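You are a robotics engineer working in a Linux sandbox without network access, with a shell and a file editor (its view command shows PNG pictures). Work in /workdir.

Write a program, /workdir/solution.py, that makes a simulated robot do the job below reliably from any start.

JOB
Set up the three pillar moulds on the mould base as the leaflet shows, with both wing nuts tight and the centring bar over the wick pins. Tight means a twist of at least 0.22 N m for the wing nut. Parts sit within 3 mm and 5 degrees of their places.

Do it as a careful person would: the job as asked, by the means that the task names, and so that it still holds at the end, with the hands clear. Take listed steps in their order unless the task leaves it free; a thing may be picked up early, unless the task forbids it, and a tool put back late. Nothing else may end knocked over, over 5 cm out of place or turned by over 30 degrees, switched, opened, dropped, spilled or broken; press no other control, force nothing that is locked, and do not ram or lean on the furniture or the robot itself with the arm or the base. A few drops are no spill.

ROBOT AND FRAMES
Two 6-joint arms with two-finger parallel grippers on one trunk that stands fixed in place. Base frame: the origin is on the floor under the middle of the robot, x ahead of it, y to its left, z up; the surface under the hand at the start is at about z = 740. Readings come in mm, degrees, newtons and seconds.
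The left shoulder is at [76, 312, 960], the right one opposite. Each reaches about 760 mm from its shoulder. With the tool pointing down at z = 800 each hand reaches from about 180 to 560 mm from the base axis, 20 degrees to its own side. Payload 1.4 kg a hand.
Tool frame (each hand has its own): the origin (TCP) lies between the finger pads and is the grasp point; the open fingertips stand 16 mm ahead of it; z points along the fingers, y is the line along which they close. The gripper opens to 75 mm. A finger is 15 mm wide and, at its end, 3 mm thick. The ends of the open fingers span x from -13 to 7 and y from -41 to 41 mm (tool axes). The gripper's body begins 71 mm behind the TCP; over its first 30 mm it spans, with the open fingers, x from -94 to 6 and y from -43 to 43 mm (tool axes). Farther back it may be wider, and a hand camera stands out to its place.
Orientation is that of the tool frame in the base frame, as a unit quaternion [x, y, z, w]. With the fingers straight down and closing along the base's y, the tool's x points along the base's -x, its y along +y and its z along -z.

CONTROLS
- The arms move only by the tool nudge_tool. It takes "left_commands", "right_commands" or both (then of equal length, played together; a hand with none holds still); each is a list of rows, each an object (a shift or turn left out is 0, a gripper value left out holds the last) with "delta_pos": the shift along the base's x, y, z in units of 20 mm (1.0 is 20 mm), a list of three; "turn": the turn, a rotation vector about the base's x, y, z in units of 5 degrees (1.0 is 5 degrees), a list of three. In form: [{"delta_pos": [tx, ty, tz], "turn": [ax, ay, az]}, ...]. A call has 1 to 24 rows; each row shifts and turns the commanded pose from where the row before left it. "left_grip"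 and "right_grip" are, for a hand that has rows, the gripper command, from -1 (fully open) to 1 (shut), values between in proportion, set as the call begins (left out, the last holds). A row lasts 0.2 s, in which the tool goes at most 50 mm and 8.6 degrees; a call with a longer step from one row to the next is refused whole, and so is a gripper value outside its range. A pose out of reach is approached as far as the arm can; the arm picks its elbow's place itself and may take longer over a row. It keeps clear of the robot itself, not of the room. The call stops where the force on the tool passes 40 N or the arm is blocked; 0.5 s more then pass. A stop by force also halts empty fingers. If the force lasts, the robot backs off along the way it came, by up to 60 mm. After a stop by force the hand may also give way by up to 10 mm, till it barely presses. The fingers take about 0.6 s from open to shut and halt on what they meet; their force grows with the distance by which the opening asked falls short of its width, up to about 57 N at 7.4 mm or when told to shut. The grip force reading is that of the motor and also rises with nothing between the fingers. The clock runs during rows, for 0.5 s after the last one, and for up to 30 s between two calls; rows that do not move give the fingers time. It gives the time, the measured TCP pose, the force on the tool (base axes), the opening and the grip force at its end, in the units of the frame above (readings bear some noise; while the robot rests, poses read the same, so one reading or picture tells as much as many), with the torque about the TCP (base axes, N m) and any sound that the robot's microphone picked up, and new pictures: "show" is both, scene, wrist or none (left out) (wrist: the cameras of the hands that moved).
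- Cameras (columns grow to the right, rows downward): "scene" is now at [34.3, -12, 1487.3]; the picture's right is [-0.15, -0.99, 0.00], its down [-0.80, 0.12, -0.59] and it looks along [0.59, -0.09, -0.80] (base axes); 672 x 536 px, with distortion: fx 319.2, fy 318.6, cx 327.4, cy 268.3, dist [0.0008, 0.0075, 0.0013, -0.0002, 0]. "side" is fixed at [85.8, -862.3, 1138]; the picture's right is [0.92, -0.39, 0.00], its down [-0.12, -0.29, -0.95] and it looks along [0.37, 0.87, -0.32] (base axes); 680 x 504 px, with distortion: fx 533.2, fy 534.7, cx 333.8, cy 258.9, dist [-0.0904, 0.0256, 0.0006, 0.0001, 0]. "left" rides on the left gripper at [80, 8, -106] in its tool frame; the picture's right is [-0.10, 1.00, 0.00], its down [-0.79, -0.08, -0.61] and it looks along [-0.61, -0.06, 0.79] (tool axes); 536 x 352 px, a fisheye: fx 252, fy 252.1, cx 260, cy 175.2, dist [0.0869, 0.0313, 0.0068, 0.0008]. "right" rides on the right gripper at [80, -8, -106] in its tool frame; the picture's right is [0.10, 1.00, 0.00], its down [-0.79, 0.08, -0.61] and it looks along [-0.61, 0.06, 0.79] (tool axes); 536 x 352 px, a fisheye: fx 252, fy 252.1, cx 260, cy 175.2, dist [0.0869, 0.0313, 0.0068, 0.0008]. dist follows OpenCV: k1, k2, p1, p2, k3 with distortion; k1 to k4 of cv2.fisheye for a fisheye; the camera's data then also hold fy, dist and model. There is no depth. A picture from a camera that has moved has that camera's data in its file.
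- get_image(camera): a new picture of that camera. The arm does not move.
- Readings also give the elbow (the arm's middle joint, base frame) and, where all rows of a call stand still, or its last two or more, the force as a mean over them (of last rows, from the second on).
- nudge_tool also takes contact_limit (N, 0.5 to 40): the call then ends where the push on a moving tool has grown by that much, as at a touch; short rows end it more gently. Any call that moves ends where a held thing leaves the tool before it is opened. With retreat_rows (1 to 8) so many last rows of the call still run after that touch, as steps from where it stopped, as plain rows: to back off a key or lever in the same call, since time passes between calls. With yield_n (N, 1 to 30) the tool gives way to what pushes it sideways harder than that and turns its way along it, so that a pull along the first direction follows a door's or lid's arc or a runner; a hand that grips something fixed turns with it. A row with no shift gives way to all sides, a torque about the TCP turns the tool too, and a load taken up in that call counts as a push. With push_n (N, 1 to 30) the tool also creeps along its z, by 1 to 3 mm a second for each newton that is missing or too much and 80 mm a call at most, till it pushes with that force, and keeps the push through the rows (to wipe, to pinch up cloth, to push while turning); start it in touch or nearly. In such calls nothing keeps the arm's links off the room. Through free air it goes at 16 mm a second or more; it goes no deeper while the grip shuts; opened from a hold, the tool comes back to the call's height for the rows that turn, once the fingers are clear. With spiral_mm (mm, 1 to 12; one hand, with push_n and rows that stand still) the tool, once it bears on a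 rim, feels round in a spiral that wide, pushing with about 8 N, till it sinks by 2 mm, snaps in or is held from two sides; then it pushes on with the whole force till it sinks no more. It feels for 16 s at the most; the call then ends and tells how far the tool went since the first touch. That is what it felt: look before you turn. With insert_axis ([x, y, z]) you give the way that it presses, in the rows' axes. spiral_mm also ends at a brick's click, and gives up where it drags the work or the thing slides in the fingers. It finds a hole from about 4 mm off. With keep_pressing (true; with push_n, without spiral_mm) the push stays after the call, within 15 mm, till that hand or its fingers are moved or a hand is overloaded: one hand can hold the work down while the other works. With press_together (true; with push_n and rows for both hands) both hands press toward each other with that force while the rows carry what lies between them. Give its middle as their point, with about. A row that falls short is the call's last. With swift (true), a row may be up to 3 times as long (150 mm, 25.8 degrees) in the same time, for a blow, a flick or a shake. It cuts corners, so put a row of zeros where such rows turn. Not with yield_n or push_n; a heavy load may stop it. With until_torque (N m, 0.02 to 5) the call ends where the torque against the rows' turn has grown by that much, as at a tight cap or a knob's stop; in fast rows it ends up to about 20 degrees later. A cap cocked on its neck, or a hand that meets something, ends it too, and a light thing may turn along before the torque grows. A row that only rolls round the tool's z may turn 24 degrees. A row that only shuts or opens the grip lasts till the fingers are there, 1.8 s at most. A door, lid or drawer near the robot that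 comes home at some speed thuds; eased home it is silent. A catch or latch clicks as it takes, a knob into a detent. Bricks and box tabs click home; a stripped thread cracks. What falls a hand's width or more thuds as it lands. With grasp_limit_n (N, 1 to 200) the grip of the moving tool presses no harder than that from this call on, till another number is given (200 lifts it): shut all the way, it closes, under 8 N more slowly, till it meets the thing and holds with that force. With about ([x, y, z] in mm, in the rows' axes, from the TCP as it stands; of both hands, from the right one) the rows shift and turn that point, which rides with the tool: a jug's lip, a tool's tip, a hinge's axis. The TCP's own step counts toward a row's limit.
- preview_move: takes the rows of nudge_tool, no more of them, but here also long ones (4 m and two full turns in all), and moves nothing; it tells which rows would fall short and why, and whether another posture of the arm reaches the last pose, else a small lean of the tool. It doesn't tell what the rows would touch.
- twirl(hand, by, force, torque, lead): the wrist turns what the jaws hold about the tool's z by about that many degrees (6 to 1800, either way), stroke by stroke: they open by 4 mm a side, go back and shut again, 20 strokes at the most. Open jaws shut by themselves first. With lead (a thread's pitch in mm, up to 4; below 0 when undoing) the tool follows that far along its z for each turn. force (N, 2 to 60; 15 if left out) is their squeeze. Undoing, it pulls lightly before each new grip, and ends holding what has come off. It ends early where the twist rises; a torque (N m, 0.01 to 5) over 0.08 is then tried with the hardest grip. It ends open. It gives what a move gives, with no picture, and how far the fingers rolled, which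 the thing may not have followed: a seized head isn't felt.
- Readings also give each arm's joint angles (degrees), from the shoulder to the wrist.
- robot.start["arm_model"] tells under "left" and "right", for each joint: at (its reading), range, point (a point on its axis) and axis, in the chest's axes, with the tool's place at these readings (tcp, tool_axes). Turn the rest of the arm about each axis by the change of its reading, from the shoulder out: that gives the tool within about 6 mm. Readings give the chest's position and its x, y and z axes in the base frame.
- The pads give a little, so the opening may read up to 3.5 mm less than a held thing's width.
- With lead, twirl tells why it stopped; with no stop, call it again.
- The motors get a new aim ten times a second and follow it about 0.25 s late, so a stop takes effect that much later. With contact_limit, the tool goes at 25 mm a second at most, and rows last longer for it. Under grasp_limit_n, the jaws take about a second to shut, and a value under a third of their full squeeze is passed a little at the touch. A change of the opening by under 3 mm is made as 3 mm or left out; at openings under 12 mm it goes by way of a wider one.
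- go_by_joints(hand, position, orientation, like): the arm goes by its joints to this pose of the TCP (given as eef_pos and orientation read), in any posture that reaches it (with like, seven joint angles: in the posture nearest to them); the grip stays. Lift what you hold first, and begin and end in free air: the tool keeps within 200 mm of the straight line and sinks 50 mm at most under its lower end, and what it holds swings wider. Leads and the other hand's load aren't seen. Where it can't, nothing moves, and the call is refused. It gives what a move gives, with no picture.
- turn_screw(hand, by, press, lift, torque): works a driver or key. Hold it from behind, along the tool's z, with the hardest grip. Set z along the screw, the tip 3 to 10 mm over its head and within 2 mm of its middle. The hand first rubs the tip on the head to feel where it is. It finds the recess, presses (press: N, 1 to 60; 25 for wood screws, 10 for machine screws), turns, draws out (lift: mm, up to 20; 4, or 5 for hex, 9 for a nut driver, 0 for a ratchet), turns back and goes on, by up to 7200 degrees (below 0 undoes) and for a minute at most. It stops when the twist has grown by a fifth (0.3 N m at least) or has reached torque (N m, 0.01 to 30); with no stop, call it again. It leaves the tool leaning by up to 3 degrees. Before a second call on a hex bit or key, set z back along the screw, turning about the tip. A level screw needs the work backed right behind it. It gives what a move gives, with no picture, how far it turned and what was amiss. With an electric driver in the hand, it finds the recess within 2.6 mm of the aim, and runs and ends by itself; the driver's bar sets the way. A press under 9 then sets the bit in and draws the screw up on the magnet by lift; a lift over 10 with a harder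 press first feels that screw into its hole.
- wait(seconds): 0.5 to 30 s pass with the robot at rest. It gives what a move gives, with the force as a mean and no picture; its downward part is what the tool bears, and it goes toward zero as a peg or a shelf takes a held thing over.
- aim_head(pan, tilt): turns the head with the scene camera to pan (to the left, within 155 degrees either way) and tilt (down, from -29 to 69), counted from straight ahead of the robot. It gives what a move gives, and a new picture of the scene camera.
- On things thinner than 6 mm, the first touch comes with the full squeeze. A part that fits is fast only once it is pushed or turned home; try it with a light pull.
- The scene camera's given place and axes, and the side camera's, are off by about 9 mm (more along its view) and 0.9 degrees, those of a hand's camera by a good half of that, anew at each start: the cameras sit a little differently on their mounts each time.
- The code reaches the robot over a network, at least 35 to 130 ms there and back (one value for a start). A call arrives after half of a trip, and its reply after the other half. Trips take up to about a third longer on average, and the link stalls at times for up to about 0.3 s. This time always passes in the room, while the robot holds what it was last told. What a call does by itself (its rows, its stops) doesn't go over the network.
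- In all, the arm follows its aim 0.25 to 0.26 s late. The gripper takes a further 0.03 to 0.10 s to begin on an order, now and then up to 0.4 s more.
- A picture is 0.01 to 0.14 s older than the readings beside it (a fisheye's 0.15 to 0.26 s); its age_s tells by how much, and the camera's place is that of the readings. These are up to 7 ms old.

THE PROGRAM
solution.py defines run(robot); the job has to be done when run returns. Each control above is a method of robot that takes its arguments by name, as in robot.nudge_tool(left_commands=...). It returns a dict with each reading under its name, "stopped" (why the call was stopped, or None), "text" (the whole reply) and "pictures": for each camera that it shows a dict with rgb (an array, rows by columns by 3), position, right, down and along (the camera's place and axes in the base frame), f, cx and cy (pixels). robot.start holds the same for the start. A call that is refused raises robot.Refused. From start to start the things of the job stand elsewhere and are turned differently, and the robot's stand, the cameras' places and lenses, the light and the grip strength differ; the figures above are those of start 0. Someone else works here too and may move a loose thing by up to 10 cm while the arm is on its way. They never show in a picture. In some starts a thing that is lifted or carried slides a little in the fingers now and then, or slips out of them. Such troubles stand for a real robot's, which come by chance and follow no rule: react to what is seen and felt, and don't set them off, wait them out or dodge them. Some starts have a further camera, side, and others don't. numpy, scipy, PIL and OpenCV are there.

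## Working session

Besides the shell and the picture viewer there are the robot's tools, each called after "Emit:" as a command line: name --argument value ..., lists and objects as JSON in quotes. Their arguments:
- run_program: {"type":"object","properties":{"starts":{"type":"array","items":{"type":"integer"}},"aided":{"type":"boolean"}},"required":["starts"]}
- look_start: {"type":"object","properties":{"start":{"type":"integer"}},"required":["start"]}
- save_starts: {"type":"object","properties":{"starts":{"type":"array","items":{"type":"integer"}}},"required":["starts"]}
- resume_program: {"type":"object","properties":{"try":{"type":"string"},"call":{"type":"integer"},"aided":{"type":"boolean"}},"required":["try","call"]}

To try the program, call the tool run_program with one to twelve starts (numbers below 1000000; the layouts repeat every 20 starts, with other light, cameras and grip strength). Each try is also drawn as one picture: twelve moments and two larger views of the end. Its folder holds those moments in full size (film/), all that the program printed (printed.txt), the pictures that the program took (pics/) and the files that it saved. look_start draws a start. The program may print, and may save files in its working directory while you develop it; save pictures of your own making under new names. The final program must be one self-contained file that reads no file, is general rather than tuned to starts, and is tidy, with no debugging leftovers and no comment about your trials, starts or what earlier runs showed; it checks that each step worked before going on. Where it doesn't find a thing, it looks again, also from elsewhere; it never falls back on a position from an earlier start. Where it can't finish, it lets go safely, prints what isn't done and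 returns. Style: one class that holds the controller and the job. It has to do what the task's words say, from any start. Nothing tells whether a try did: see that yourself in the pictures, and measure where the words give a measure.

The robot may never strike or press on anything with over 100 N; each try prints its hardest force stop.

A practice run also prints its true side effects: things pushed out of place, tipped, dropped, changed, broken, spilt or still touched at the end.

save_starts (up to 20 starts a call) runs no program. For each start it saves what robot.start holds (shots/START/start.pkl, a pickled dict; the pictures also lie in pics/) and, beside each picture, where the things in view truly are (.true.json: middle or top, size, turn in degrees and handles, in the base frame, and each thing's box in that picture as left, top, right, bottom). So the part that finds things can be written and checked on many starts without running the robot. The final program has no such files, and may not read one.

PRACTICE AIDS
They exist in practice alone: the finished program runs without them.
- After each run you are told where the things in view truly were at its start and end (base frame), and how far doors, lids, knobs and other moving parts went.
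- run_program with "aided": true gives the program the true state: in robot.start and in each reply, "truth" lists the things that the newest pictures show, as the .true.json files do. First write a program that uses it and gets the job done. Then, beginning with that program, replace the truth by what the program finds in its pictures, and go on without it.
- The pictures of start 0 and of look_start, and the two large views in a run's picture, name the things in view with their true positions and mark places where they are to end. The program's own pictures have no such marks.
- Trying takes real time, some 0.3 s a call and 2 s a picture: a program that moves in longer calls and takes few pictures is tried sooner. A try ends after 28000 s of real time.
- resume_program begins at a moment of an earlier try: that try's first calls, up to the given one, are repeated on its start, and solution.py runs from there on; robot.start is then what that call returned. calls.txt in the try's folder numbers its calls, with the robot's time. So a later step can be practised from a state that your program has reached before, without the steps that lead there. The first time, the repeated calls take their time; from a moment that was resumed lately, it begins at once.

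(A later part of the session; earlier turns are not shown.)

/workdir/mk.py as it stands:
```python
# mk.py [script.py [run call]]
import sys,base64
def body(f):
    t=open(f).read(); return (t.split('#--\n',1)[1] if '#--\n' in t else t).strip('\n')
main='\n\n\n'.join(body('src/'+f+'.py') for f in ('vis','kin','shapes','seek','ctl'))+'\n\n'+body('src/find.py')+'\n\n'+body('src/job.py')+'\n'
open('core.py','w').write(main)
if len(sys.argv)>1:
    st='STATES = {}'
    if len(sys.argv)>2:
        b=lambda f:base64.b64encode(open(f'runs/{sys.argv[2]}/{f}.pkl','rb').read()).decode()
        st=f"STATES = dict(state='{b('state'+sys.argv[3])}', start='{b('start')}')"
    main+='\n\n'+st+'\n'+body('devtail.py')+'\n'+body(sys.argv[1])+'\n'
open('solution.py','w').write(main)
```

Emit:
run_program --starts '[200,201,203,204,208,209,214,215,218,219]' --aided false

```text
start 200: the program ran to its end; ended at 2170 s after 1308 calls; force stops 0; side effects: none; picture: runs/047_start200/film.png
truly, at the start (base frame, mm): mould base middle [400.0, -120.0, 798.0], turned -178.0 degrees; small seal middle [549.0, 208.0, 753.0], turned -70.0 degrees; wick pin middle [501.0, 274.0, 814.0], turned -90.0 degrees; small mould tube middle [396.0, 46.0, 757.0], turned -2.0 degrees; medium seal middle [301.0, 93.0, 755.0], turned -111.0 degrees; wick pin middle [502.0, 204.0, 814.0], turned -90.0 degrees; medium mould tube middle [470.0, 360.0, 761.0], turned -179.0 degrees; large seal middle [328.0, 187.0, 755.0], turned 122.0 degrees; wick pin middle [501.0, 135.0, 814.0], turned -90.0 degrees; large mould tube middle [408.0, 257.0, 789.0], turned -85.0 degrees; clamp plate middle [410.0, -371.0, 761.0], turned 0.0 degrees; centring bar middle [410.0, -443.0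, 764.0], turned -1.0 degrees; wing nut middle [423.0, -222.0, 748.0], turned 66.0 degrees; wing nut middle [521.0, -255.0, 755.0], turned 103.0 degrees; clamp board middle [410.0, -345.0, 749.0], turned -90.0 degrees; black bag middle [140.0, 815.0, 949.0], its own corners [[8.0, 620.0, 948.0], [272.0, 620.0, 951.0], [272.0, 1020.0, 948.0], [8.0, 1020.0, 948.0]], 100% lying open
truly, at the end (base frame, mm): mould base middle [400.0, -120.0, 798.0], turned -178.0 degrees; small seal middle [459.0, -118.0, 765.0], turned -45.0 degrees; wick pin middle [459.0, -118.0, 808.0], turned -106.0 degrees; small mould tube middle [459.0, -118.0, 803.0], turned -150.0 degrees; medium seal middle [400.0, -120.0, 765.0], turned -102.0 degrees; wick pin middle [399.0, -120.0, 808.0], turned -90.0 degrees; medium mould tube middle [400.0, -120.0, 803.0], turned 42.0 degrees; large seal middle [340.0, -122.0, 766.0], turned 140.0 degrees; wick pin middle [340.0, -122.0, 808.0], turned -53.0 degrees; large mould tube middle [340.0, -122.0, 803.0], turned -91.0 degrees; clamp plate middle [399.0, -120.0, 846.0], turned -178.0 degrees; centring bar middle [399.0, -120.0, 855.0], turned 1.0 degrees; wing nut middle [294.0, -123.0, 859.0], turned 115.0 degrees; wing nut middle [506.0, -117.0, 859.0], turned 82.0 degrees; seal board middle [410.0, 205.0, 755.0], turned -90.0 degrees; clamp board middle [410.0, -345.0, 749.0], turned -90.0 degrees
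medium tube: things are not where they were
wing nut: the fingers did not close on it
The moulds are set up.

start 201: the program ran to its end; ended at 2086 s after 1200 calls; force stops 0; side effects: none; picture: runs/047_start201/film.png
truly, at the start (base frame, mm): mould base middle [382.0, -100.0, 798.0], turned 148.0 degrees; small seal middle [303.0, 169.0, 753.0], turned 103.0 degrees; wick pin middle [530.0, 248.0, 814.0], turned -87.0 degrees; small mould tube middle [485.0, 93.0, 789.0], turned -42.0 degrees; medium seal middle [338.0, 63.0, 755.0], turned 87.0 degrees; wick pin middle [534.0, 178.0, 814.0], turned -87.0 degrees; medium mould tube middle [381.0, 174.0, 789.0], turned 97.0 degrees; large seal middle [311.0, 246.0, 755.0], turned 29.0 degrees; wick pin middle [537.0, 109.0, 814.0], turned -87.0 degrees; large mould tube middle [474.0, 181.0, 789.0], turned 33.0 degrees; clamp plate middle [410.0, -421.0, 761.0], turned 0.0 degrees; centring bar middle [390.0, -549.0, 746.0], turned -169.0 degrees; wing nut middle [311.0, -320.0, 755.0], turned 90.0 degrees; wing nut middle [400.0, -361.0, 755.0], turned -157.0 degrees; seal board middle [442.0, 174.0, 755.0], turned -87.0 degrees; clamp board middle [410.0, -395.0, 749.0], turned -90.0 degrees
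truly, at the end (base frame, mm): mould base middle [382.0, -100.0, 798.0], turned 148.0 degrees; small seal middle [432.0, -132.0, 766.0], turned -48.0 degrees; wick pin middle [332.0, -69.0, 808.0], turned -122.0 degrees; small mould tube middle [432.0, -133.0, 803.0], turned -16.0 degrees; medium seal middle [382.0, -101.0, 765.0], turned 12.0 degrees; wick pin middle [383.0, -101.0, 808.0], turned -91.0 degrees; medium mould tube middle [382.0, -101.0, 803.0], turned 63.0 degrees; large seal middle [331.0, -69.0, 765.0], turned 13.0 degrees; wick pin middle [433.0, -133.0, 808.0], turned -138.0 degrees; large mould tube middle [331.0, -69.0, 803.0], turned 11.0 degrees; clamp plate middle [382.0, -101.0, 846.0], turned 148.0 degrees; centring bar middle [383.0, -101.0, 855.0], turned 148.0 degrees; wing nut middle [472.0, -156.0, 859.0], turned 114.0 degrees; wing nut middle [291.0, -45.0, 859.0], turned 125.0 degrees; clamp board middle [410.0, -395.0, 749.0], turned -90.0 degrees; seal board middle [442.0, 174.0, 755.0], turned -87.0 degrees
medium tube: things are not where they were
The moulds are set up.

start 203: the program ran to its end; ended at 2309 s after 1397 calls; force stops 0; side effects: none; picture: runs/047_start203/film.png
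truly, at the start (base frame, mm): mould base middle [484.0, -177.0, 798.0], turned 148.0 degrees; small seal middle [423.0, 101.0, 755.0], turned -7.0 degrees; wick pin middle [607.0, 179.0, 814.0], turned -86.0 degrees; small mould tube middle [481.0, 79.0, 789.0], turned -6.0 degrees; medium seal middle [478.0, 5.0, 755.0], turned -159.0 degrees; wick pin middle [612.0, 109.0, 814.0], turned -86.0 degrees; medium mould tube middle [553.0, 270.0, 761.0], turned -3.0 degrees; large seal middle [387.0, 195.0, 755.0], turned -50.0 degrees; wick pin middle [616.0, 40.0, 814.0], turned -86.0 degrees; large mould tube middle [571.0, 123.0, 789.0], turned 7.0 degrees; clamp plate middle [510.0, -471.0, 761.0], turned 0.0 degrees; centring bar middle [516.0, -635.0, 746.0], turned 30.0 degrees; wing nut middle [396.0, -319.0, 746.0], turned -158.0 degrees; wing nut middle [456.0, -396.0, 755.0], turned 33.0 degrees; black bag middle [240.0, 716.0, 949.0], its own corners [[108.0, 520.0, 948.0], [371.0, 520.0, 951.0], [371.0, 920.0, 948.0], [108.0, 920.0, 948.0]], 100% lying open; candle pack middle [-40.0, 610.0, 989.0], turned 1.0 degrees
truly, at the end (base frame, mm): mould base middle [484.0, -177.0, 798.0], turned 148.0 degrees; small seal middle [536.0, -209.0, 765.0], turned -37.0 degrees; wick pin middle [434.0, -146.0, 808.0], turned -99.0 degrees; small mould tube middle [535.0, -209.0, 803.0], turned -8.0 degrees; medium seal middle [484.0, -177.0, 765.0], turned -164.0 degrees; wick pin middle [484.0, -178.0, 808.0], turned -81.0 degrees; medium mould tube middle [484.0, -176.0, 803.0], turned -144.0 degrees; large seal middle [433.0, -146.0, 765.0], turned -42.0 degrees; wick pin middle [536.0, -209.0, 808.0], turned -54.0 degrees; large mould tube middle [433.0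, -145.0, 803.0], turned -41.0 degrees; clamp plate middle [485.0, -178.0, 846.0], turned 149.0 degrees; centring bar middle [485.0, -178.0, 855.0], turned -31.0 degrees; wing nut middle [394.0, -122.0, 859.0], turned 115.0 degrees; wing nut middle [575.0, -233.0, 859.0], turned 49.0 degrees; candle pack middle [-40.0, 609.0, 973.0], turned -1.0 degrees; candle pack middle [-40.0, 610.0, 989.0], turned 1.0 degrees
The moulds are set up.

start 204: the program ran to its end; ended at 2303 s after 1360 calls; force stops 0; side effects: none; picture: runs/047_start204/film.png
truly, at the start (base frame, mm): mould base middle [435.0, -111.0, 798.0], turned 39.0 degrees; small seal middle [289.0, 154.0, 755.0], turned -63.0 degrees; wick pin middle [503.0, 228.0, 814.0], turned -88.0 degrees; small mould tube middle [324.0, -6.0, 757.0], turned 0.0 degrees; medium seal middle [274.0, 54.0, 752.0], turned 109.0 degrees; wick pin middle [506.0, 158.0, 814.0], turned -88.0 degrees; medium mould tube middle [453.0, 256.0, 789.0], turned -176.0 degrees; large seal middle [351.0, 247.0, 755.0], turned 37.0 degrees; wick pin middle [508.0, 89.0, 814.0], turned -88.0 degrees; large mould tube middle [405.0, 136.0, 789.0], turned -8.0 degrees; clamp plate middle [410.0, -421.0, 761.0], turned 0.0 degrees; centring bar middle [357.0, -512.0, 753.0], turned 20.0 degrees; wing nut middle [402.0, -328.0, 755.0], turned 60.0 degrees; wing nut middle [313.0, -278.0, 749.0], turned 75.0 degrees; black bag middle [140.0, 766.0, 949.0], its own corners [[8.0, 570.0, 948.0], [271.0, 570.0, 951.0], [271.0, 970.0, 948.0], [8.0, 970.0, 948.0]], 100% lying open; clamp board middle [410.0, -395.0, 749.0], turned -90.0 degrees
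truly, at the end (base frame, mm): mould base middle [435.0, -111.0, 798.0], turned 39.0 degrees; small seal middle [388.0, -148.0, 765.0], turned 11.0 degrees; wick pin middle [481.0, -73.0, 808.0], turned -32.0 degrees; small mould tube middle [388.0, -149.0, 803.0], turned -37.0 degrees; medium seal middle [435.0, -110.0, 765.0], turned 43.0 degrees; wick pin middle [435.0, -110.0, 808.0], turned -111.0 degrees; medium mould tube middle [434.0, -109.0, 803.0], turned 179.0 degrees; large seal middle [481.0, -73.0, 765.0], turned -62.0 degrees; wick pin middle [388.0, -148.0, 808.0], turned -125.0 degrees; large mould tube middle [482.0, -73.0, 803.0], turned -13.0 degrees; clamp plate middle [435.0, -110.0, 846.0], turned 39.0 degrees; centring bar middle [435.0, -110.0, 855.0], turned 39.0 degrees; wing nut middle [352.0, -177.0, 859.0], turned 108.0 degrees; wing nut middle [517.0, -44.0, 859.0], turned 61.0 degrees; seal board middle [415.0, 156.0, 755.0], turned -87.0 degrees; clamp board middle [410.0, -395.0, 749.0], turned -90.0 degrees
The moulds are set up.

start 208: the program ran to its end; ended at 2135 s after 1253 calls; force stops 0; side effects: none; picture: runs/047_start208/film.png
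truly, at the start (base frame, mm): mould base middle [353.0, -206.0, 798.0], turned 178.0 degrees; small seal middle [502.0, 138.0, 752.0], turned -116.0 degrees; wick pin middle [452.0, 185.0, 814.0], turned -89.0 degrees; small mould tube middle [393.0, 194.0, 789.0], turned -105.0 degrees; medium seal middle [230.0, 33.0, 754.0], turned 50.0 degrees; wick pin middle [453.0, 115.0, 814.0], turned -89.0 degrees; medium mould tube middle [307.0, 48.0, 789.0], turned -37.0 degrees; large seal middle [300.0, 201.0, 755.0], turned 165.0 degrees; wick pin middle [454.0, 46.0, 814.0], turned -89.0 degrees; large mould tube middle [363.0, 126.0, 789.0], turned -4.0 degrees; clamp plate middle [360.0, -471.0, 761.0], turned 0.0 degrees; centring bar middle [271.0, -585.0, 746.0], turned -167.0 degrees; wing nut middle [396.0, -360.0, 755.0], turned -115.0 degrees; wing nut middle [296.0, -332.0, 750.0], turned 16.0 degrees; clamp board middle [360.0, -445.0, 749.0], turned -90.0 degrees; black bag middle [90.0, 715.0, 949.0], its own corners [[-42.0, 520.0, 948.0], [222.0, 520.0, 951.0], [222.0, 920.0, 948.0], [-42.0, 920.0, 948.0]], 100% lying open
truly, at the end (base frame, mm): mould base middle [353.0, -206.0, 798.0], turned 178.0 degrees; small seal middle [413.0, -208.0, 765.0], turned -100.0 degrees; wick pin middle [292.0, -204.0, 808.0], turned -147.0 degrees; small mould tube middle [413.0, -208.0, 803.0], turned 143.0 degrees; medium seal middle [353.0, -206.0, 765.0], turned 32.0 degrees; wick pin middle [352.0, -206.0, 808.0], turned -132.0 degrees; medium mould tube middle [352.0, -207.0, 803.0], turned -34.0 degrees; large seal middle [293.0, -205.0, 765.0], turned -166.0 degrees; wick pin middle [412.0, -208.0, 808.0], turned -82.0 degrees; large mould tube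 middle [293.0, -204.0, 803.0], turned -108.0 degrees; clamp plate middle [352.0, -207.0, 846.0], turned 178.0 degrees; centring bar middle [352.0, -206.0, 855.0], turned 178.0 degrees; wing nut middle [459.0, -209.0, 859.0], turned 46.0 degrees; wing nut middle [247.0, -203.0, 859.0], turned -79.0 degrees; clamp board middle [360.0, -446.0, 749.0], turned -90.0 degrees; seal board middle [362.0, 114.0, 755.0], turned -89.0 degrees
medium seal: things are not where they were
The moulds are set up.

start 209: the program ran to its end; ended at 2406 s after 1411 calls; force stops 0; side effects: none; picture: runs/047_start209/film.png
truly, at the start (base frame, mm): mould base middle [441.0, -280.0, 798.0], turned -178.0 degrees; small seal middle [323.0, 9.0, 753.0], turned 71.0 degrees; wick pin middle [551.0, 124.0, 814.0], turned -90.0 degrees; small mould tube middle [578.0, 215.0, 757.0], turned -7.0 degrees; medium seal middle [355.0, -60.0, 754.0], turned -3.0 degrees; wick pin middle [551.0, 54.0, 814.0], turned -90.0 degrees; medium mould tube middle [483.0, 161.0, 789.0], turned 13.0 degrees; large seal middle [367.0, 164.0, 755.0], turned -46.0 degrees; wick pin middle [551.0, -15.0, 814.0], turned -90.0 degrees; large mould tube middle [459.0, 57.0, 789.0], turned 24.0 degrees; clamp plate middle [460.0, -521.0, 761.0], turned 0.0 degrees; centring bar middle [420.0, -662.0, 756.0], turned 105.0 degrees; wing nut middle [319.0, -454.0, 748.0], turned -63.0 degrees; wing nut middle [367.0, -390.0, 754.0], turned 105.0 degrees; black bag middle [190.0, 666.0, 949.0], its own corners [[58.0, 470.0, 948.0], [321.0, 470.0, 951.0], [321.0, 870.0, 948.0], [58.0, 870.0, 948.0]], 100% lying open; candle pack middle [-90.0, 560.0, 989.0], turned 1.0 degrees
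truly, at the end (base frame, mm): mould base middle [441.0, -280.0, 798.0], turned -178.0 degrees; small seal middle [501.0, -278.0, 765.0], turned -51.0 degrees; wick pin middle [501.0, -278.0, 808.0], turned -72.0 degrees; small mould tube middle [500.0, -278.0, 803.0], turned -147.0 degrees; medium seal middle [441.0, -280.0, 765.0], turned -24.0 degrees; wick pin middle [441.0, -280.0, 808.0], turned -54.0 degrees; medium mould tube middle [441.0, -280.0, 803.0], turned -31.0 degrees; large seal middle [381.0, -282.0, 765.0], turned -46.0 degrees; wick pin middle [381.0, -282.0, 808.0], turned -124.0 degrees; large mould tube middle [381.0, -282.0, 803.0], turned 11.0 degrees; clamp plate middle [442.0, -280.0, 846.0], turned -178.0 degrees; centring bar middle [442.0, -280.0, 855.0], turned -178.0 degrees; wing nut middle [335.0, -283.0, 859.0], turned 79.0 degrees; wing nut middle [547.0, -277.0, 859.0], turned 60.0 degrees; candle pack middle [-90.0, 559.0, 973.0], turned -1.0 degrees; candle pack middle [-90.0, 560.0, 989.0], turned 1.0 degrees
wing nut: it slipped out of the fingers
The moulds are set up.

start 214: the program ran to its end; ended at 2546 s after 1577 calls; force stops 0; side effects: none; picture: runs/047_start214/film.png
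truly, at the start (base frame, mm): mould base middle [395.0, -113.0, 798.0], turned -30.0 degrees; small seal middle [289.0, 155.0, 755.0], turned 45.0 degrees; wick pin middle [501.0, 224.0, 814.0], turned -90.0 degrees; small mould tube middle [464.0, 62.0, 789.0], turned -163.0 degrees; medium seal middle [276.0, 79.0, 754.0], turned -66.0 degrees; wick pin middle [501.0, 154.0, 814.0], turned -90.0 degrees; medium mould tube middle [601.0, 177.0, 761.0], turned 94.0 degrees; large seal middle [334.0, 258.0, 755.0], turned 98.0 degrees; wick pin middle [501.0, 85.0, 814.0], turned -90.0 degrees; large mould tube middle [408.0, 157.0, 789.0], turned 44.0 degrees; clamp plate middle [410.0, -421.0, 761.0], turned 0.0 degrees; centring bar middle [364.0, -527.0, 752.0], turned -143.0 degrees; wing nut middle [493.0, -313.0, 755.0], turned -87.0 degrees; wing nut middle [356.0, -306.0, 755.0], turned -152.0 degrees; black bag middle [140.0, 766.0, 949.0], its own corners [[8.0, 570.0, 948.0], [271.0, 570.0, 951.0], [271.0, 970.0, 948.0], [8.0, 970.0, 948.0]], 100% lying open; clamp board middle [410.0, -395.0, 749.0], turned -90.0 degrees
truly, at the end (base frame, mm): mould base middle [395.0, -113.0, 798.0], turned -30.0 degrees; small seal middle [343.0, -83.0, 765.0], turned 66.0 degrees; wick pin middle [345.0, -84.0, 808.0], turned -180.0 degrees; small mould tube middle [343.0, -83.0, 803.0], turned 162.0 degrees; medium seal middle [396.0, -113.0, 766.0], turned 28.0 degrees; wick pin middle [398.0, -114.0, 808.0], turned -157.0 degrees; medium mould tube middle [396.0, -113.0, 803.0], turned -134.0 degrees; large seal middle [448.0, -142.0, 765.0], turned -25.0 degrees; wick pin middle [447.0, -141.0, 808.0], turned -102.0 degrees; large mould tube middle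 [448.0, -142.0, 803.0], turned -56.0 degrees; clamp plate middle [395.0, -114.0, 846.0], turned -30.0 degrees; centring bar middle [405.0, -97.0, 857.0], turned 159.0 degrees; wing nut middle [487.0, -166.0, 859.0], turned 85.0 degrees; wing nut middle [303.0, -60.0, 859.0], turned 126.0 degrees; clamp board middle [410.0, -395.0, 749.0], turned -90.0 degrees; seal board middle [410.0, 147.0, 755.0], turned -88.0 degrees
centring bar: it does not sit in its place
centring bar: things are not where they were
centring bar: the fingers did not close on it
centring bar: the fingers did not close on it
centring bar: the fingers did not close on it
centring bar: the fingers did not close on it
centring bar: the fingers did not close on it
centring bar: the fingers did not close on it
centring bar: it is not where it was
centring bar: the fingers did not close on it
centring bar: the fingers did not close on it
centring bar: the fingers did not close on it
centring bar: the fingers did not close on it
centring bar: the fingers did not close on it
centring bar: it is not where it was
centring bar: the fingers did not close on it
Cannot go on: the centring bar could not be set up
Not done: centring bar not in place

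start 215: the program ran to its end; ended at 2369 s after 1390 calls; force stops 0; side effects: none; picture: runs/047_start215/film.png
truly, at the start (base frame, mm): mould base middle [455.0, -118.0, 798.0], turned -29.0 degrees; small seal middle [596.0, 97.0, 754.0], turned 21.0 degrees; wick pin middle [551.0, 224.0, 814.0], turned -90.0 degrees; small mould tube middle [591.0, 332.0, 757.0], turned 166.0 degrees; medium seal middle [319.0, 37.0, 752.0], turned -122.0 degrees; wick pin middle [551.0, 154.0, 814.0], turned -90.0 degrees; medium mould tube middle [457.0, 258.0, 789.0], turned 30.0 degrees; large seal middle [386.0, 257.0, 755.0], turned 93.0 degrees; wick pin middle [551.0, 85.0, 814.0], turned -90.0 degrees; large mould tube middle [414.0, 81.0, 789.0], turned -95.0 degrees; clamp plate middle [460.0, -421.0, 761.0], turned 0.0 degrees; centring bar middle [496.0, -546.0, 752.0], turned 115.0 degrees; wing nut middle [383.0, -347.0, 755.0], turned -130.0 degrees; wing nut middle [540.0, -337.0, 755.0], turned 74.0 degrees; black bag middle [190.0, 766.0, 949.0], its own corners [[58.0, 570.0, 948.0], [321.0, 570.0, 951.0], [321.0, 970.0, 948.0], [58.0, 970.0, 948.0]], 100% lying open; clamp board middle [460.0, -395.0, 749.0], turned -90.0 degrees
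truly, at the end (base frame, mm): mould base middle [455.0, -118.0, 798.0], turned -29.0 degrees; small seal middle [402.0, -89.0, 765.0], turned 75.0 degrees; wick pin middle [402.0, -88.0, 808.0], turned -105.0 degrees; small mould tube middle [402.0, -88.0, 803.0], turned 9.0 degrees; medium seal middle [455.0, -118.0, 766.0], turned 156.0 degrees; wick pin middle [455.0, -118.0, 808.0], turned -120.0 degrees; medium mould tube middle [455.0, -118.0, 803.0], turned -58.0 degrees; large seal middle [507.0, -146.0, 765.0], turned -21.0 degrees; wick pin middle [507.0, -146.0, 808.0], turned -97.0 degrees; large mould tube middle [507.0, -146.0, 803.0], turned -127.0 degrees; clamp plate middle [455.0, -118.0, 846.0], turned -29.0 degrees; centring bar middle [455.0, -118.0, 855.0], turned 151.0 degrees; wing nut middle [362.0, -67.0, 859.0], turned 119.0 degrees; wing nut middle [548.0, -168.0, 859.0], turned 68.0 degrees; seal board middle [460.0, 155.0, 755.0], turned -90.0 degrees; clamp board middle [461.0, -395.0, 749.0], turned -90.0 degrees
medium tube: it is not where it was
medium tube: things are not where they were
small tube: it is not where it was
The moulds are set up.

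start 218: the program ran to its end; ended at 2561 s after 1585 calls; force stops 0; side effects: none; picture: runs/047_start218/film.png
truly, at the start (base frame, mm): mould base middle [412.0, -57.0, 798.0], turned 168.0 degrees; small seal middle [319.0, 254.0, 755.0], turned -171.0 degrees; wick pin middle [509.0, 342.0, 814.0], turned -82.0 degrees; small mould tube middle [450.0, 190.0, 789.0], turned -82.0 degrees; medium seal middle [273.0, 322.0, 752.0], turned 177.0 degrees; wick pin middle [518.0, 273.0, 814.0], turned -82.0 degrees; medium mould tube middle [419.0, 428.0, 761.0], turned -172.0 degrees; large seal middle [424.0, 287.0, 755.0], turned 74.0 degrees; wick pin middle [527.0, 205.0, 814.0], turned -82.0 degrees; large mould tube middle [353.0, 157.0, 789.0], turned -121.0 degrees; clamp plate middle [410.0, -321.0, 761.0], turned 0.0 degrees; centring bar middle [382.0, -444.0, 752.0], turned -126.0 degrees; wing nut middle [522.0, -254.0, 755.0], turned -179.0 degrees; wing nut middle [442.0, -174.0, 748.0], turned -80.0 degrees; clamp board middle [410.0, -295.0, 749.0], turned -90.0 degrees; black bag middle [140.0, 865.0, 949.0], its own corners [[8.0, 670.0, 948.0], [272.0, 670.0, 951.0], [272.0, 1070.0, 948.0], [8.0, 1070.0, 948.0]], 100% lying open
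truly, at the end (base frame, mm): mould base middle [412.0, -57.0, 798.0], turned 168.0 degrees; small seal middle [471.0, -69.0, 766.0], turned 81.0 degrees; wick pin middle [354.0, -45.0, 808.0], turned -103.0 degrees; small mould tube middle [471.0, -69.0, 803.0], turned -69.0 degrees; medium seal middle [413.0, -57.0, 765.0], turned -124.0 degrees; wick pin middle [413.0, -57.0, 808.0], turned -102.0 degrees; medium mould tube middle [412.0, -56.0, 803.0], turned -55.0 degrees; large seal middle [354.0, -45.0, 766.0], turned 13.0 degrees; wick pin middle [471.0, -69.0, 808.0], turned -110.0 degrees; large mould tube middle [354.0, -45.0, 803.0], turned -148.0 degrees; clamp plate middle [413.0, -57.0, 846.0], turned 168.0 degrees; centring bar middle [413.0, -56.0, 855.0], turned -11.0 degrees; wing nut middle [516.0, -79.0, 859.0], turned 25.0 degrees; wing nut middle [308.0, -36.0, 859.0], turned 125.0 degrees; seal board middle [428.0, 262.0, 755.0], turned -82.0 degrees; clamp board middle [413.0, -295.0, 749.0], turned -90.0 degrees
medium tube: it slipped out of the fingers
centring bar: it does not go over the pins
centring bar: it slipped out of the fingers
The moulds are set up.

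start 219: the program ran to its end; ended at 2496 s after 1536 calls; force stops 0; side effects: none; picture: runs/047_start219/film.png
truly, at the start (base frame, mm): mould base middle [441.0, 77.0, 798.0], turned 8.0 degrees; small seal middle [434.0, 323.0, 755.0], turned 178.0 degrees; wick pin middle [502.0, 374.0, 814.0], turned -90.0 degrees; small mould tube middle [590.0, 264.0, 757.0], turned -89.0 degrees; medium seal middle [420.0, 251.0, 755.0], turned 172.0 degrees; wick pin middle [502.0, 304.0, 814.0], turned -90.0 degrees; medium mould tube middle [588.0, 331.0, 761.0], turned -96.0 degrees; large seal middle [452.0, 402.0, 755.0], turned -170.0 degrees; wick pin middle [500.0, 235.0, 814.0], turned -90.0 degrees; large mould tube middle [278.0, 433.0, 784.0], turned 54.0 degrees; clamp plate middle [405.0, -267.0, 761.0], turned 1.0 degrees; centring bar middle [351.0, -372.0, 753.0], turned 43.0 degrees; wing nut middle [335.0, -142.0, 755.0], turned -60.0 degrees; wing nut middle [491.0, -201.0, 755.0], turned 102.0 degrees; clamp board middle [405.0, -241.0, 749.0], turned -89.0 degrees; seal board middle [410.0, 305.0, 755.0], turned -90.0 degrees
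truly, at the end (base frame, mm): mould base middle [441.0, 77.0, 798.0], turned 8.0 degrees; small seal middle [381.0, 69.0, 765.0], turned 158.0 degrees; wick pin middle [501.0, 85.0, 808.0], turned 112.0 degrees; small mould tube middle [381.0, 69.0, 803.0], turned -51.0 degrees; medium seal middle [441.0, 77.0, 765.0], turned 173.0 degrees; wick pin middle [441.0, 77.0, 808.0], turned 178.0 degrees; medium mould tube middle [442.0, 77.0, 803.0], turned -97.0 degrees; large seal middle [500.0, 86.0, 765.0], turned -157.0 degrees; wick pin middle [382.0, 69.0, 808.0], turned -142.0 degrees; large mould tube middle [501.0, 86.0, 803.0], turned -67.0 degrees; clamp plate middle [441.0, 76.0, 846.0], turned 8.0 degrees; centring bar middle [442.0, 77.0, 855.0], turned 8.0 degrees; wing nut middle [546.0, 92.0, 859.0], turned -19.0 degrees; wing nut middle [336.0, 62.0, 859.0], turned 27.0 degrees; seal board middle [410.0, 305.0, 755.0], turned -90.0 degrees; clamp board middle [405.0, -242.0, 749.0], turned -89.0 degrees
small tube: it is not where it was
small tube: it is not where it was
wing nut: it does not go into its place
The moulds are set up.
```

View /workdir/runs/047_start214/film.png

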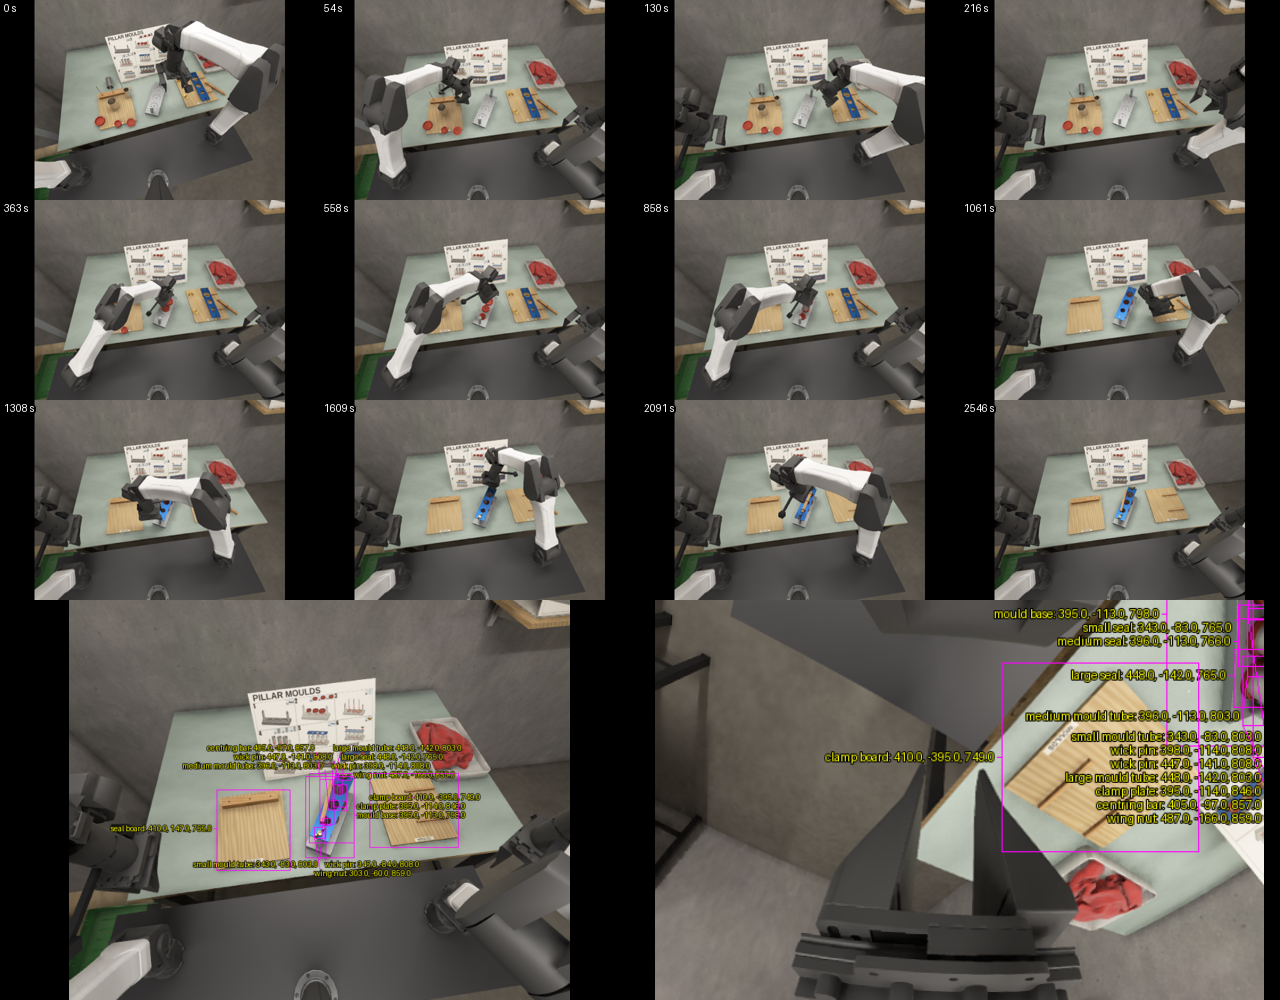

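```bash
cd /workdir; cp solution.py sol_047.py; cat pv.py; ls runs/047_start214/pics/*.png | wc -l; grep -n get_image runs/047_start214/calls.txt | awk -F: '{print $2}' | awk '{printf "%s:%s ", $1,$2}' | tail -c 1500; echo; ls runs/047_start214/pics/*.png | sed 's/.*\///' | sort -n | tail -80 | tr '\n' ' '
```

```text
# pv.py run cols size call... : raw pictures nearest after these calls
import sys,glob,os,pickle,cv2,numpy as np
run=sys.argv[1]; nums=pickle.load(open(f'runs/{run}/picnums.pkl','rb'))
fs=sorted((f for f in glob.glob(f'runs/{run}/pics/*.png') if not os.path.basename(f).startswith('000') and 'scene' not in f and 'side' not in f),key=lambda f:int(os.path.basename(f).split('_')[0]))
files=dict(zip(nums[::-1],fs[::-1])); ims=[]; cols,size=int(sys.argv[2]),int(sys.argv[3])
for a in sys.argv[4:]:
    n=min(k for k in files if k>=int(a)); im=cv2.imread(files[n]); im=cv2.resize(im,(size,int(size*352/536)),interpolation=cv2.INTER_CUBIC); cv2.putText(im,str(n),(5,18),0,.6,(0,255,255),1); ims.append(im)
while len(ims)%cols: ims.append(ims[0]*0)
cv2.imwrite('v/a.png',np.vstack([np.hstack(ims[i:i+cols]) for i in range(0,len(ims),cols)]))
243
.3 591:944.2 602:959.5 606:963.6 610:972.3 613:977.0 618:987.2 629:1003.7 635:1010.4 645:1024.1 649:1028.3 652:1032.1 655:1038.0 659:1044.2 671:1064.1 681:1079.7 684:1084.5 688:1089.5 702:1113.8 708:1120.0 723:1139.4 726:1145.0 729:1150.8 733:1159.0 745:1178.1 755:1194.4 758:1199.1 762:1206.7 776:1228.6 781:1233.6 796:1253.4 799:1257.4 813:1283.7 827:1310.4 840:1336.8 852:1361.9 866:1388.5 880:1416.0 894:1443.2 908:1471.0 921:1497.6 935:1524.7 952:1550.0 964:1576.4 978:1604.2 992:1631.1 1004:1656.0 1018:1683.5 1032:1710.4 1046:1737.6 1060:1764.8 1073:1790.8 1091:1823.6 1109:1845.2 1126:1867.7 1129:1873.1 1134:1882.4 1145:1898.7 1148:1901.9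 1171:1936.6 1176:1943.9 1179:1948.9 1183:1957.0 1201:1981.1 1204:1986.1 1208:1994.0 1227:2018.7 1230:2023.6 1234:2030.9 1252:2055.0 1255:2059.9 1259:2064.7 1276:2087.0 1279:2091.9 1283:2096.6 1298:2114.6 1307:2129.7 1310:2134.7 1314:2146.4 1317:2151.2 1320:2154.8 1323:2160.2 1326:2163.6 1330:2174.0 1333:2178.2 1336:2181.9 1339:2185.7 1342:2189.9 1346:2202.8 1349:2207.3 1353:2213.6 1364:2228.5 1367:2233.9 1371:2240.3 1382:2254.9 1385:2259.7 1389:2265.4 1400:2279.7 1403:2284.5 1407:2291.9 1418:2306.2 1421:2311.0 1425:2317.9 1436:2331.6 1439:2336.6 1443:2344.8 1454:2358.9 1457:2363.7 1461:2371.6 1464:2375.3 1467:2380.7 1471:2389.0 1482:2403.2 1485:2407.6 1489:2415.4 1499:2428.0 1502:2432.6 1506:2440.3 1517:2454.6 1520:2459.4 1524:2467.1 1535:2481.7 1538:2486.5 1542:2492.6 1552:2505.5 1555:2510.3 1559:2517.4 1562:2520.5 1565:2525.2 1569:2532.7 
1122_right.png 1136_right.png 1154_right.png 1172_right.png 1189_right.png 1192_right.png 1198_right.png 1209_right.png 1212_right.png 1235_right.png 1240_right.png 1243_right.png 1247_right.png 1265_right.png 1269_right.png 1273_right.png 1292_right.png 1295_right.png 1299_right.png 1317_right.png 1320_right.png 1324_right.png 1341_right.png 1345_right.png 1349_right.png 1364_right.png 1373_right.png 1376_right.png 1380_left.png 1383_left.png 1386_left.png 1389_left.png 1392_left.png 1396_right.png 1399_right.png 1402_right.png 1405_right.png 1408_right.png 1413_left.png 1416_left.png 1420_left.png 1431_left.png 1434_left.png 1438_left.png 1449_left.png 1452_left.png 1456_left.png 1467_left.png 1470_left.png 1474_left.png 1485_left.png 1488_left.png 1493_left.png 1504_left.png 1507_left.png 1511_left.png 1522_left.png 1525_left.png 1529_left.png 1532_left.png 1535_left.png 1539_left.png 1550_left.png 1553_left.png 1557_left.png 1567_left.png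 1570_left.png 1575_left.png 1586_left.png 1589_left.png 1593_left.png 1604_left.png 1607_left.png 1611_left.png 1621_left.png 1624_left.png 1628_left.png 1631_left.png 1634_left.png 1638_left.png 
```

```bash
cd /workdir && cat > pw.py <<'EOF'
# pw.py run cols size picnum... (file numbers; a-b for ranges)
import sys,glob,os,cv2,numpy as np
run=sys.argv[1]; num=lambda f:int(os.path.basename(f).split('_')[0])
fs=sorted(glob.glob(f'runs/{run}/pics/*.png'),key=num); cols,size=int(sys.argv[2]),int(sys.argv[3]); ims=[]
for a in sys.argv[4:]:
    lo,hi=(map(int,a.split('-')) if '-' in a else (int(a),int(a)))
    for f in fs:
        if lo<=num(f)<=hi:
            im=cv2.resize(cv2.imread(f),(size,int(size*352/536)),interpolation=cv2.INTER_CUBIC); cv2.putText(im,os.path.basename(f)[:-4],(5,18),0,.6,(0,255,255),1); ims.append(im)
while len(ims)%cols: ims.append(ims[0]*0)
cv2.imwrite('v/a.png',np.vstack([np.hstack(ims[i:i+cols]) for i in range(0,len(ims),cols)]))
EOF
python pw.py 047_start214 4 480 1189-1376
```

```text
(no output)
```

View /workdir/v/a.png

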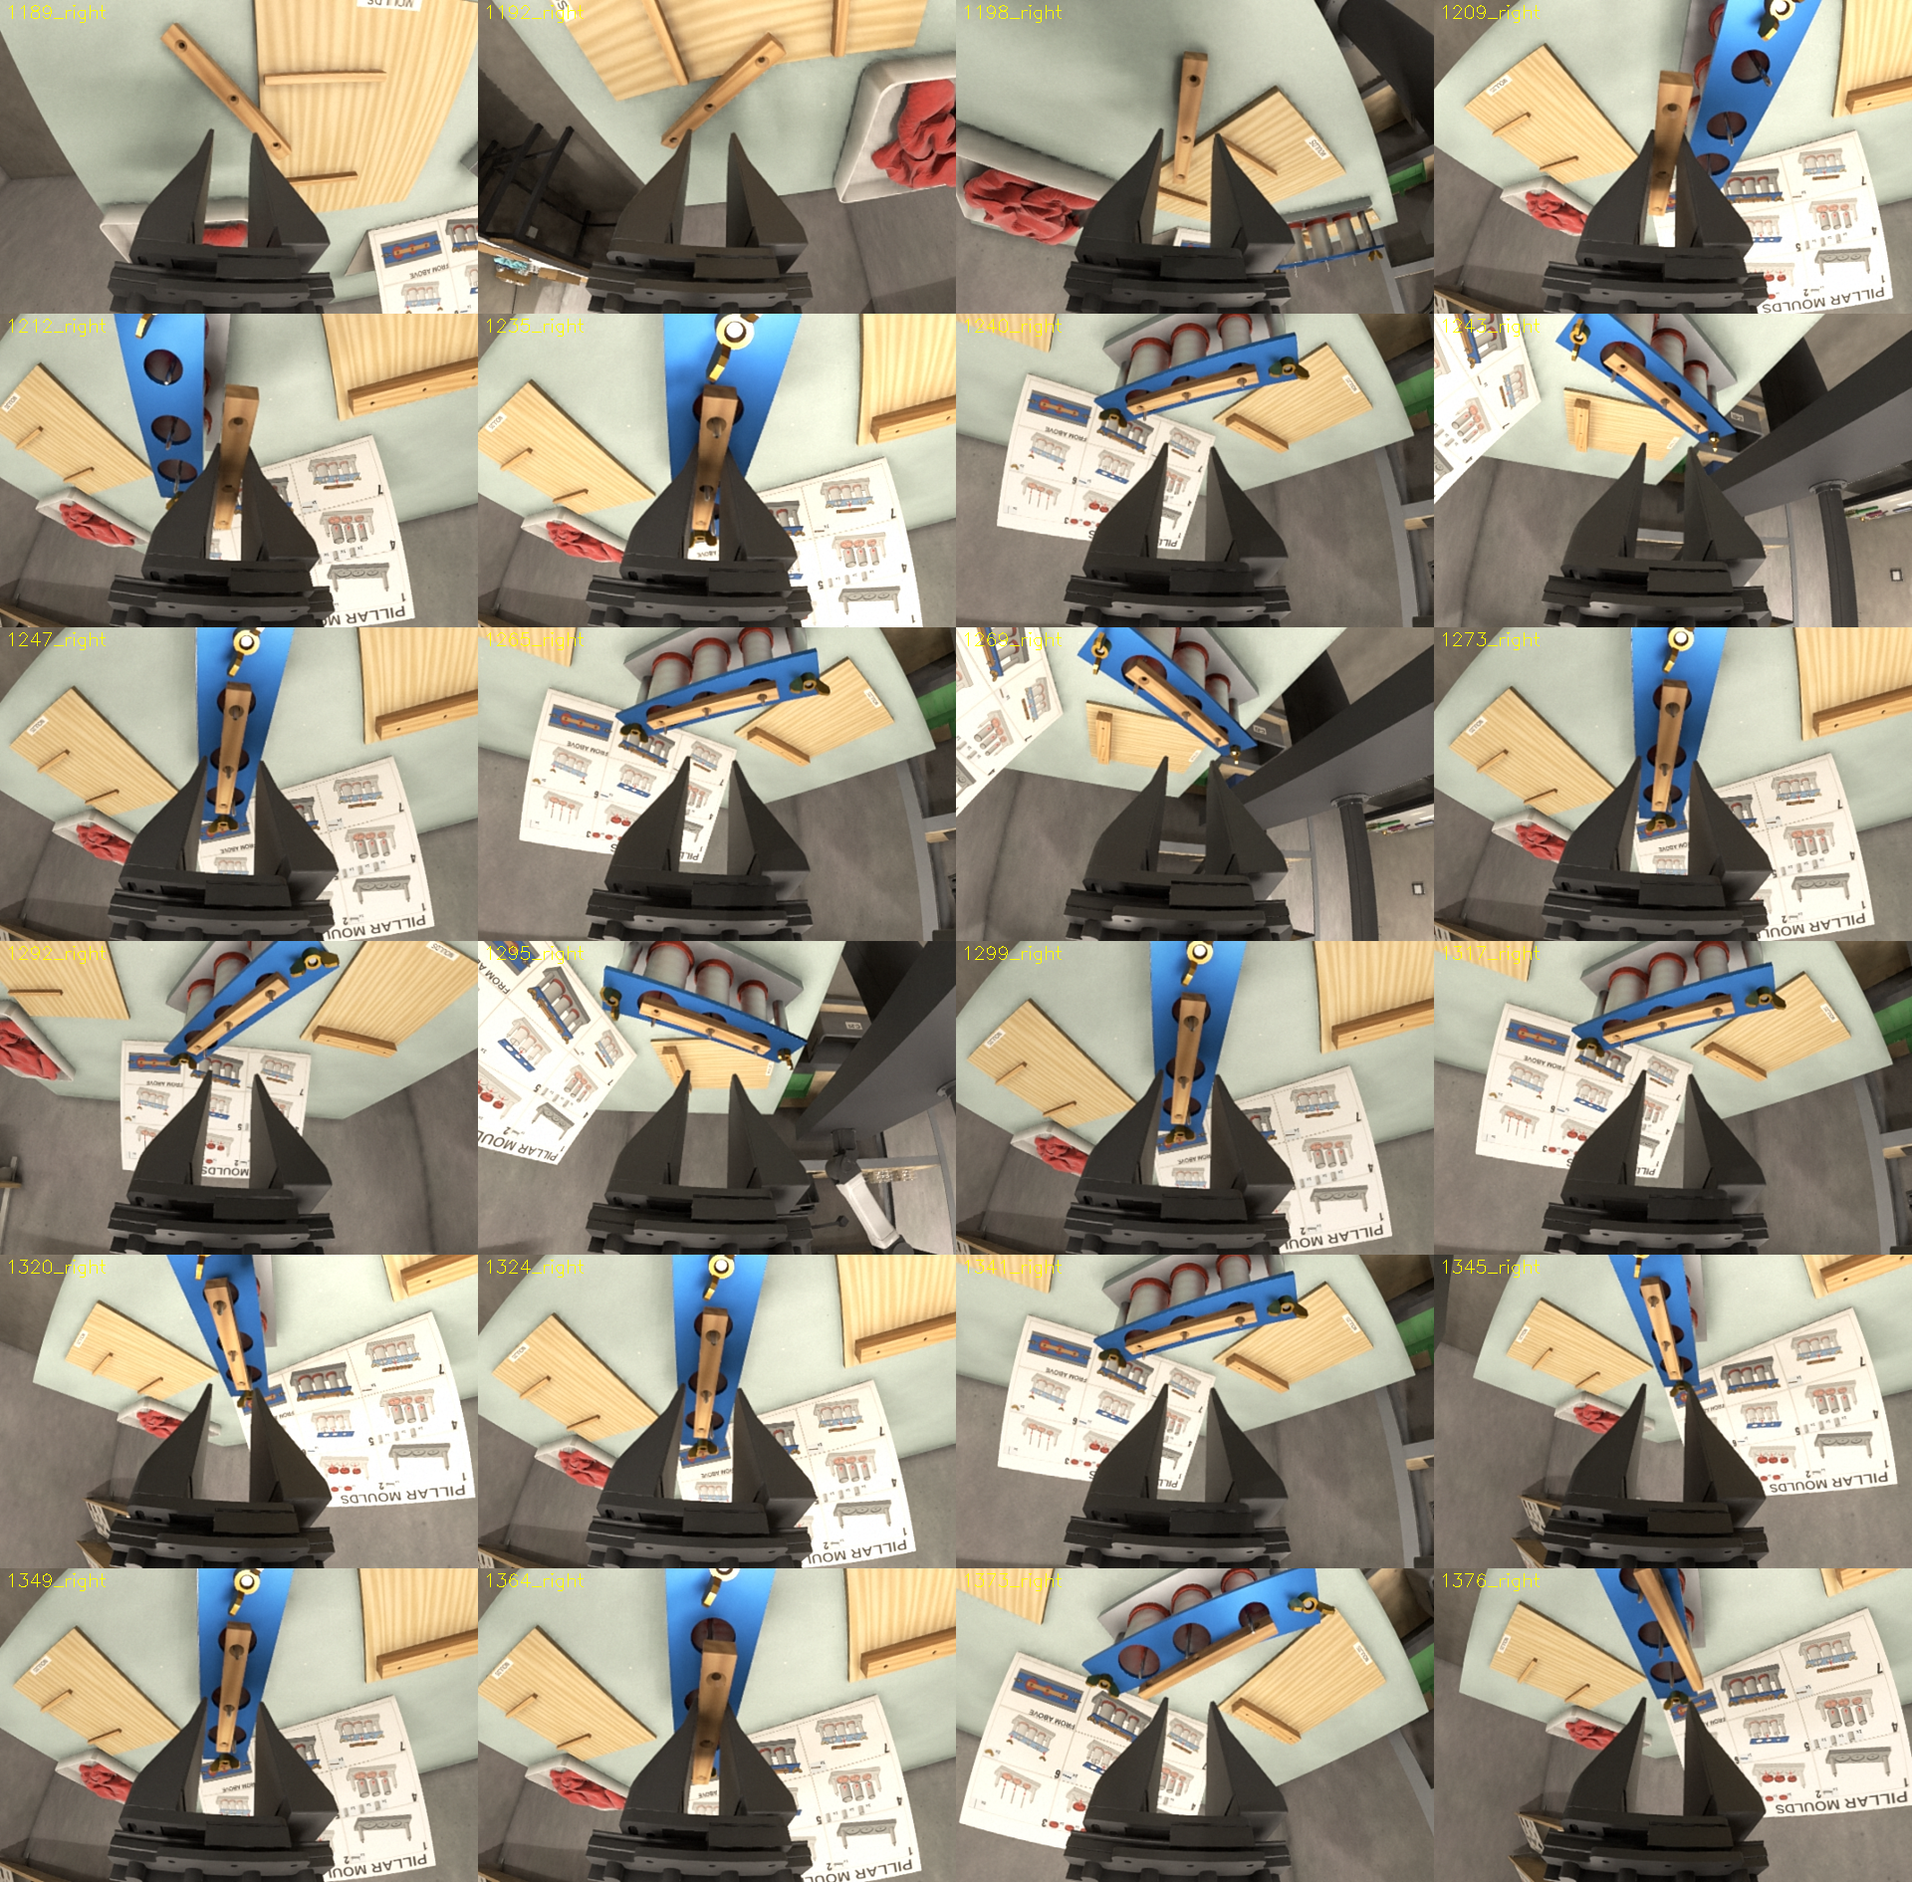

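```bash
cd /workdir && for d in runs/04[0-9]_start*; do s=$(grep -h "slipped\|turned in" $d/printed.txt 2>/dev/null | sort | uniq -c | tr '\n' ';'); [ -n "$s" ] && echo $d $s; done; ls -d runs/04*_start* | wc -l; cat all.py; python mk.py all.py
```

```text
runs/040_start16 1 small seal: it slipped out of the fingers;
runs/040_start17 1 wing nut: it slipped out of the fingers;
runs/040_start6 1 medium wick pin: it slipped out of the fingers;
runs/044_start15 1 small tube: it slipped out of the fingers;
runs/044_start19 1 wing nut: it has turned in the fingers; 1 wing nut: it slipped out of the fingers;
runs/045_start16 1 wing nut: it has turned in the fingers; 1 wing nut: it slipped out of the fingers;
runs/045_start17 1 wing nut: it slipped out of the fingers;
runs/045_start2 1 wing nut: it slipped out of the fingers;
runs/046_start17 1 wing nut: it slipped out of the fingers;
runs/047_start209 1 wing nut: it slipped out of the fingers;
runs/047_start218 1 centring bar: it slipped out of the fingers; 1 medium tube: it slipped out of the fingers;
47
def script(m):
    m.run()
```

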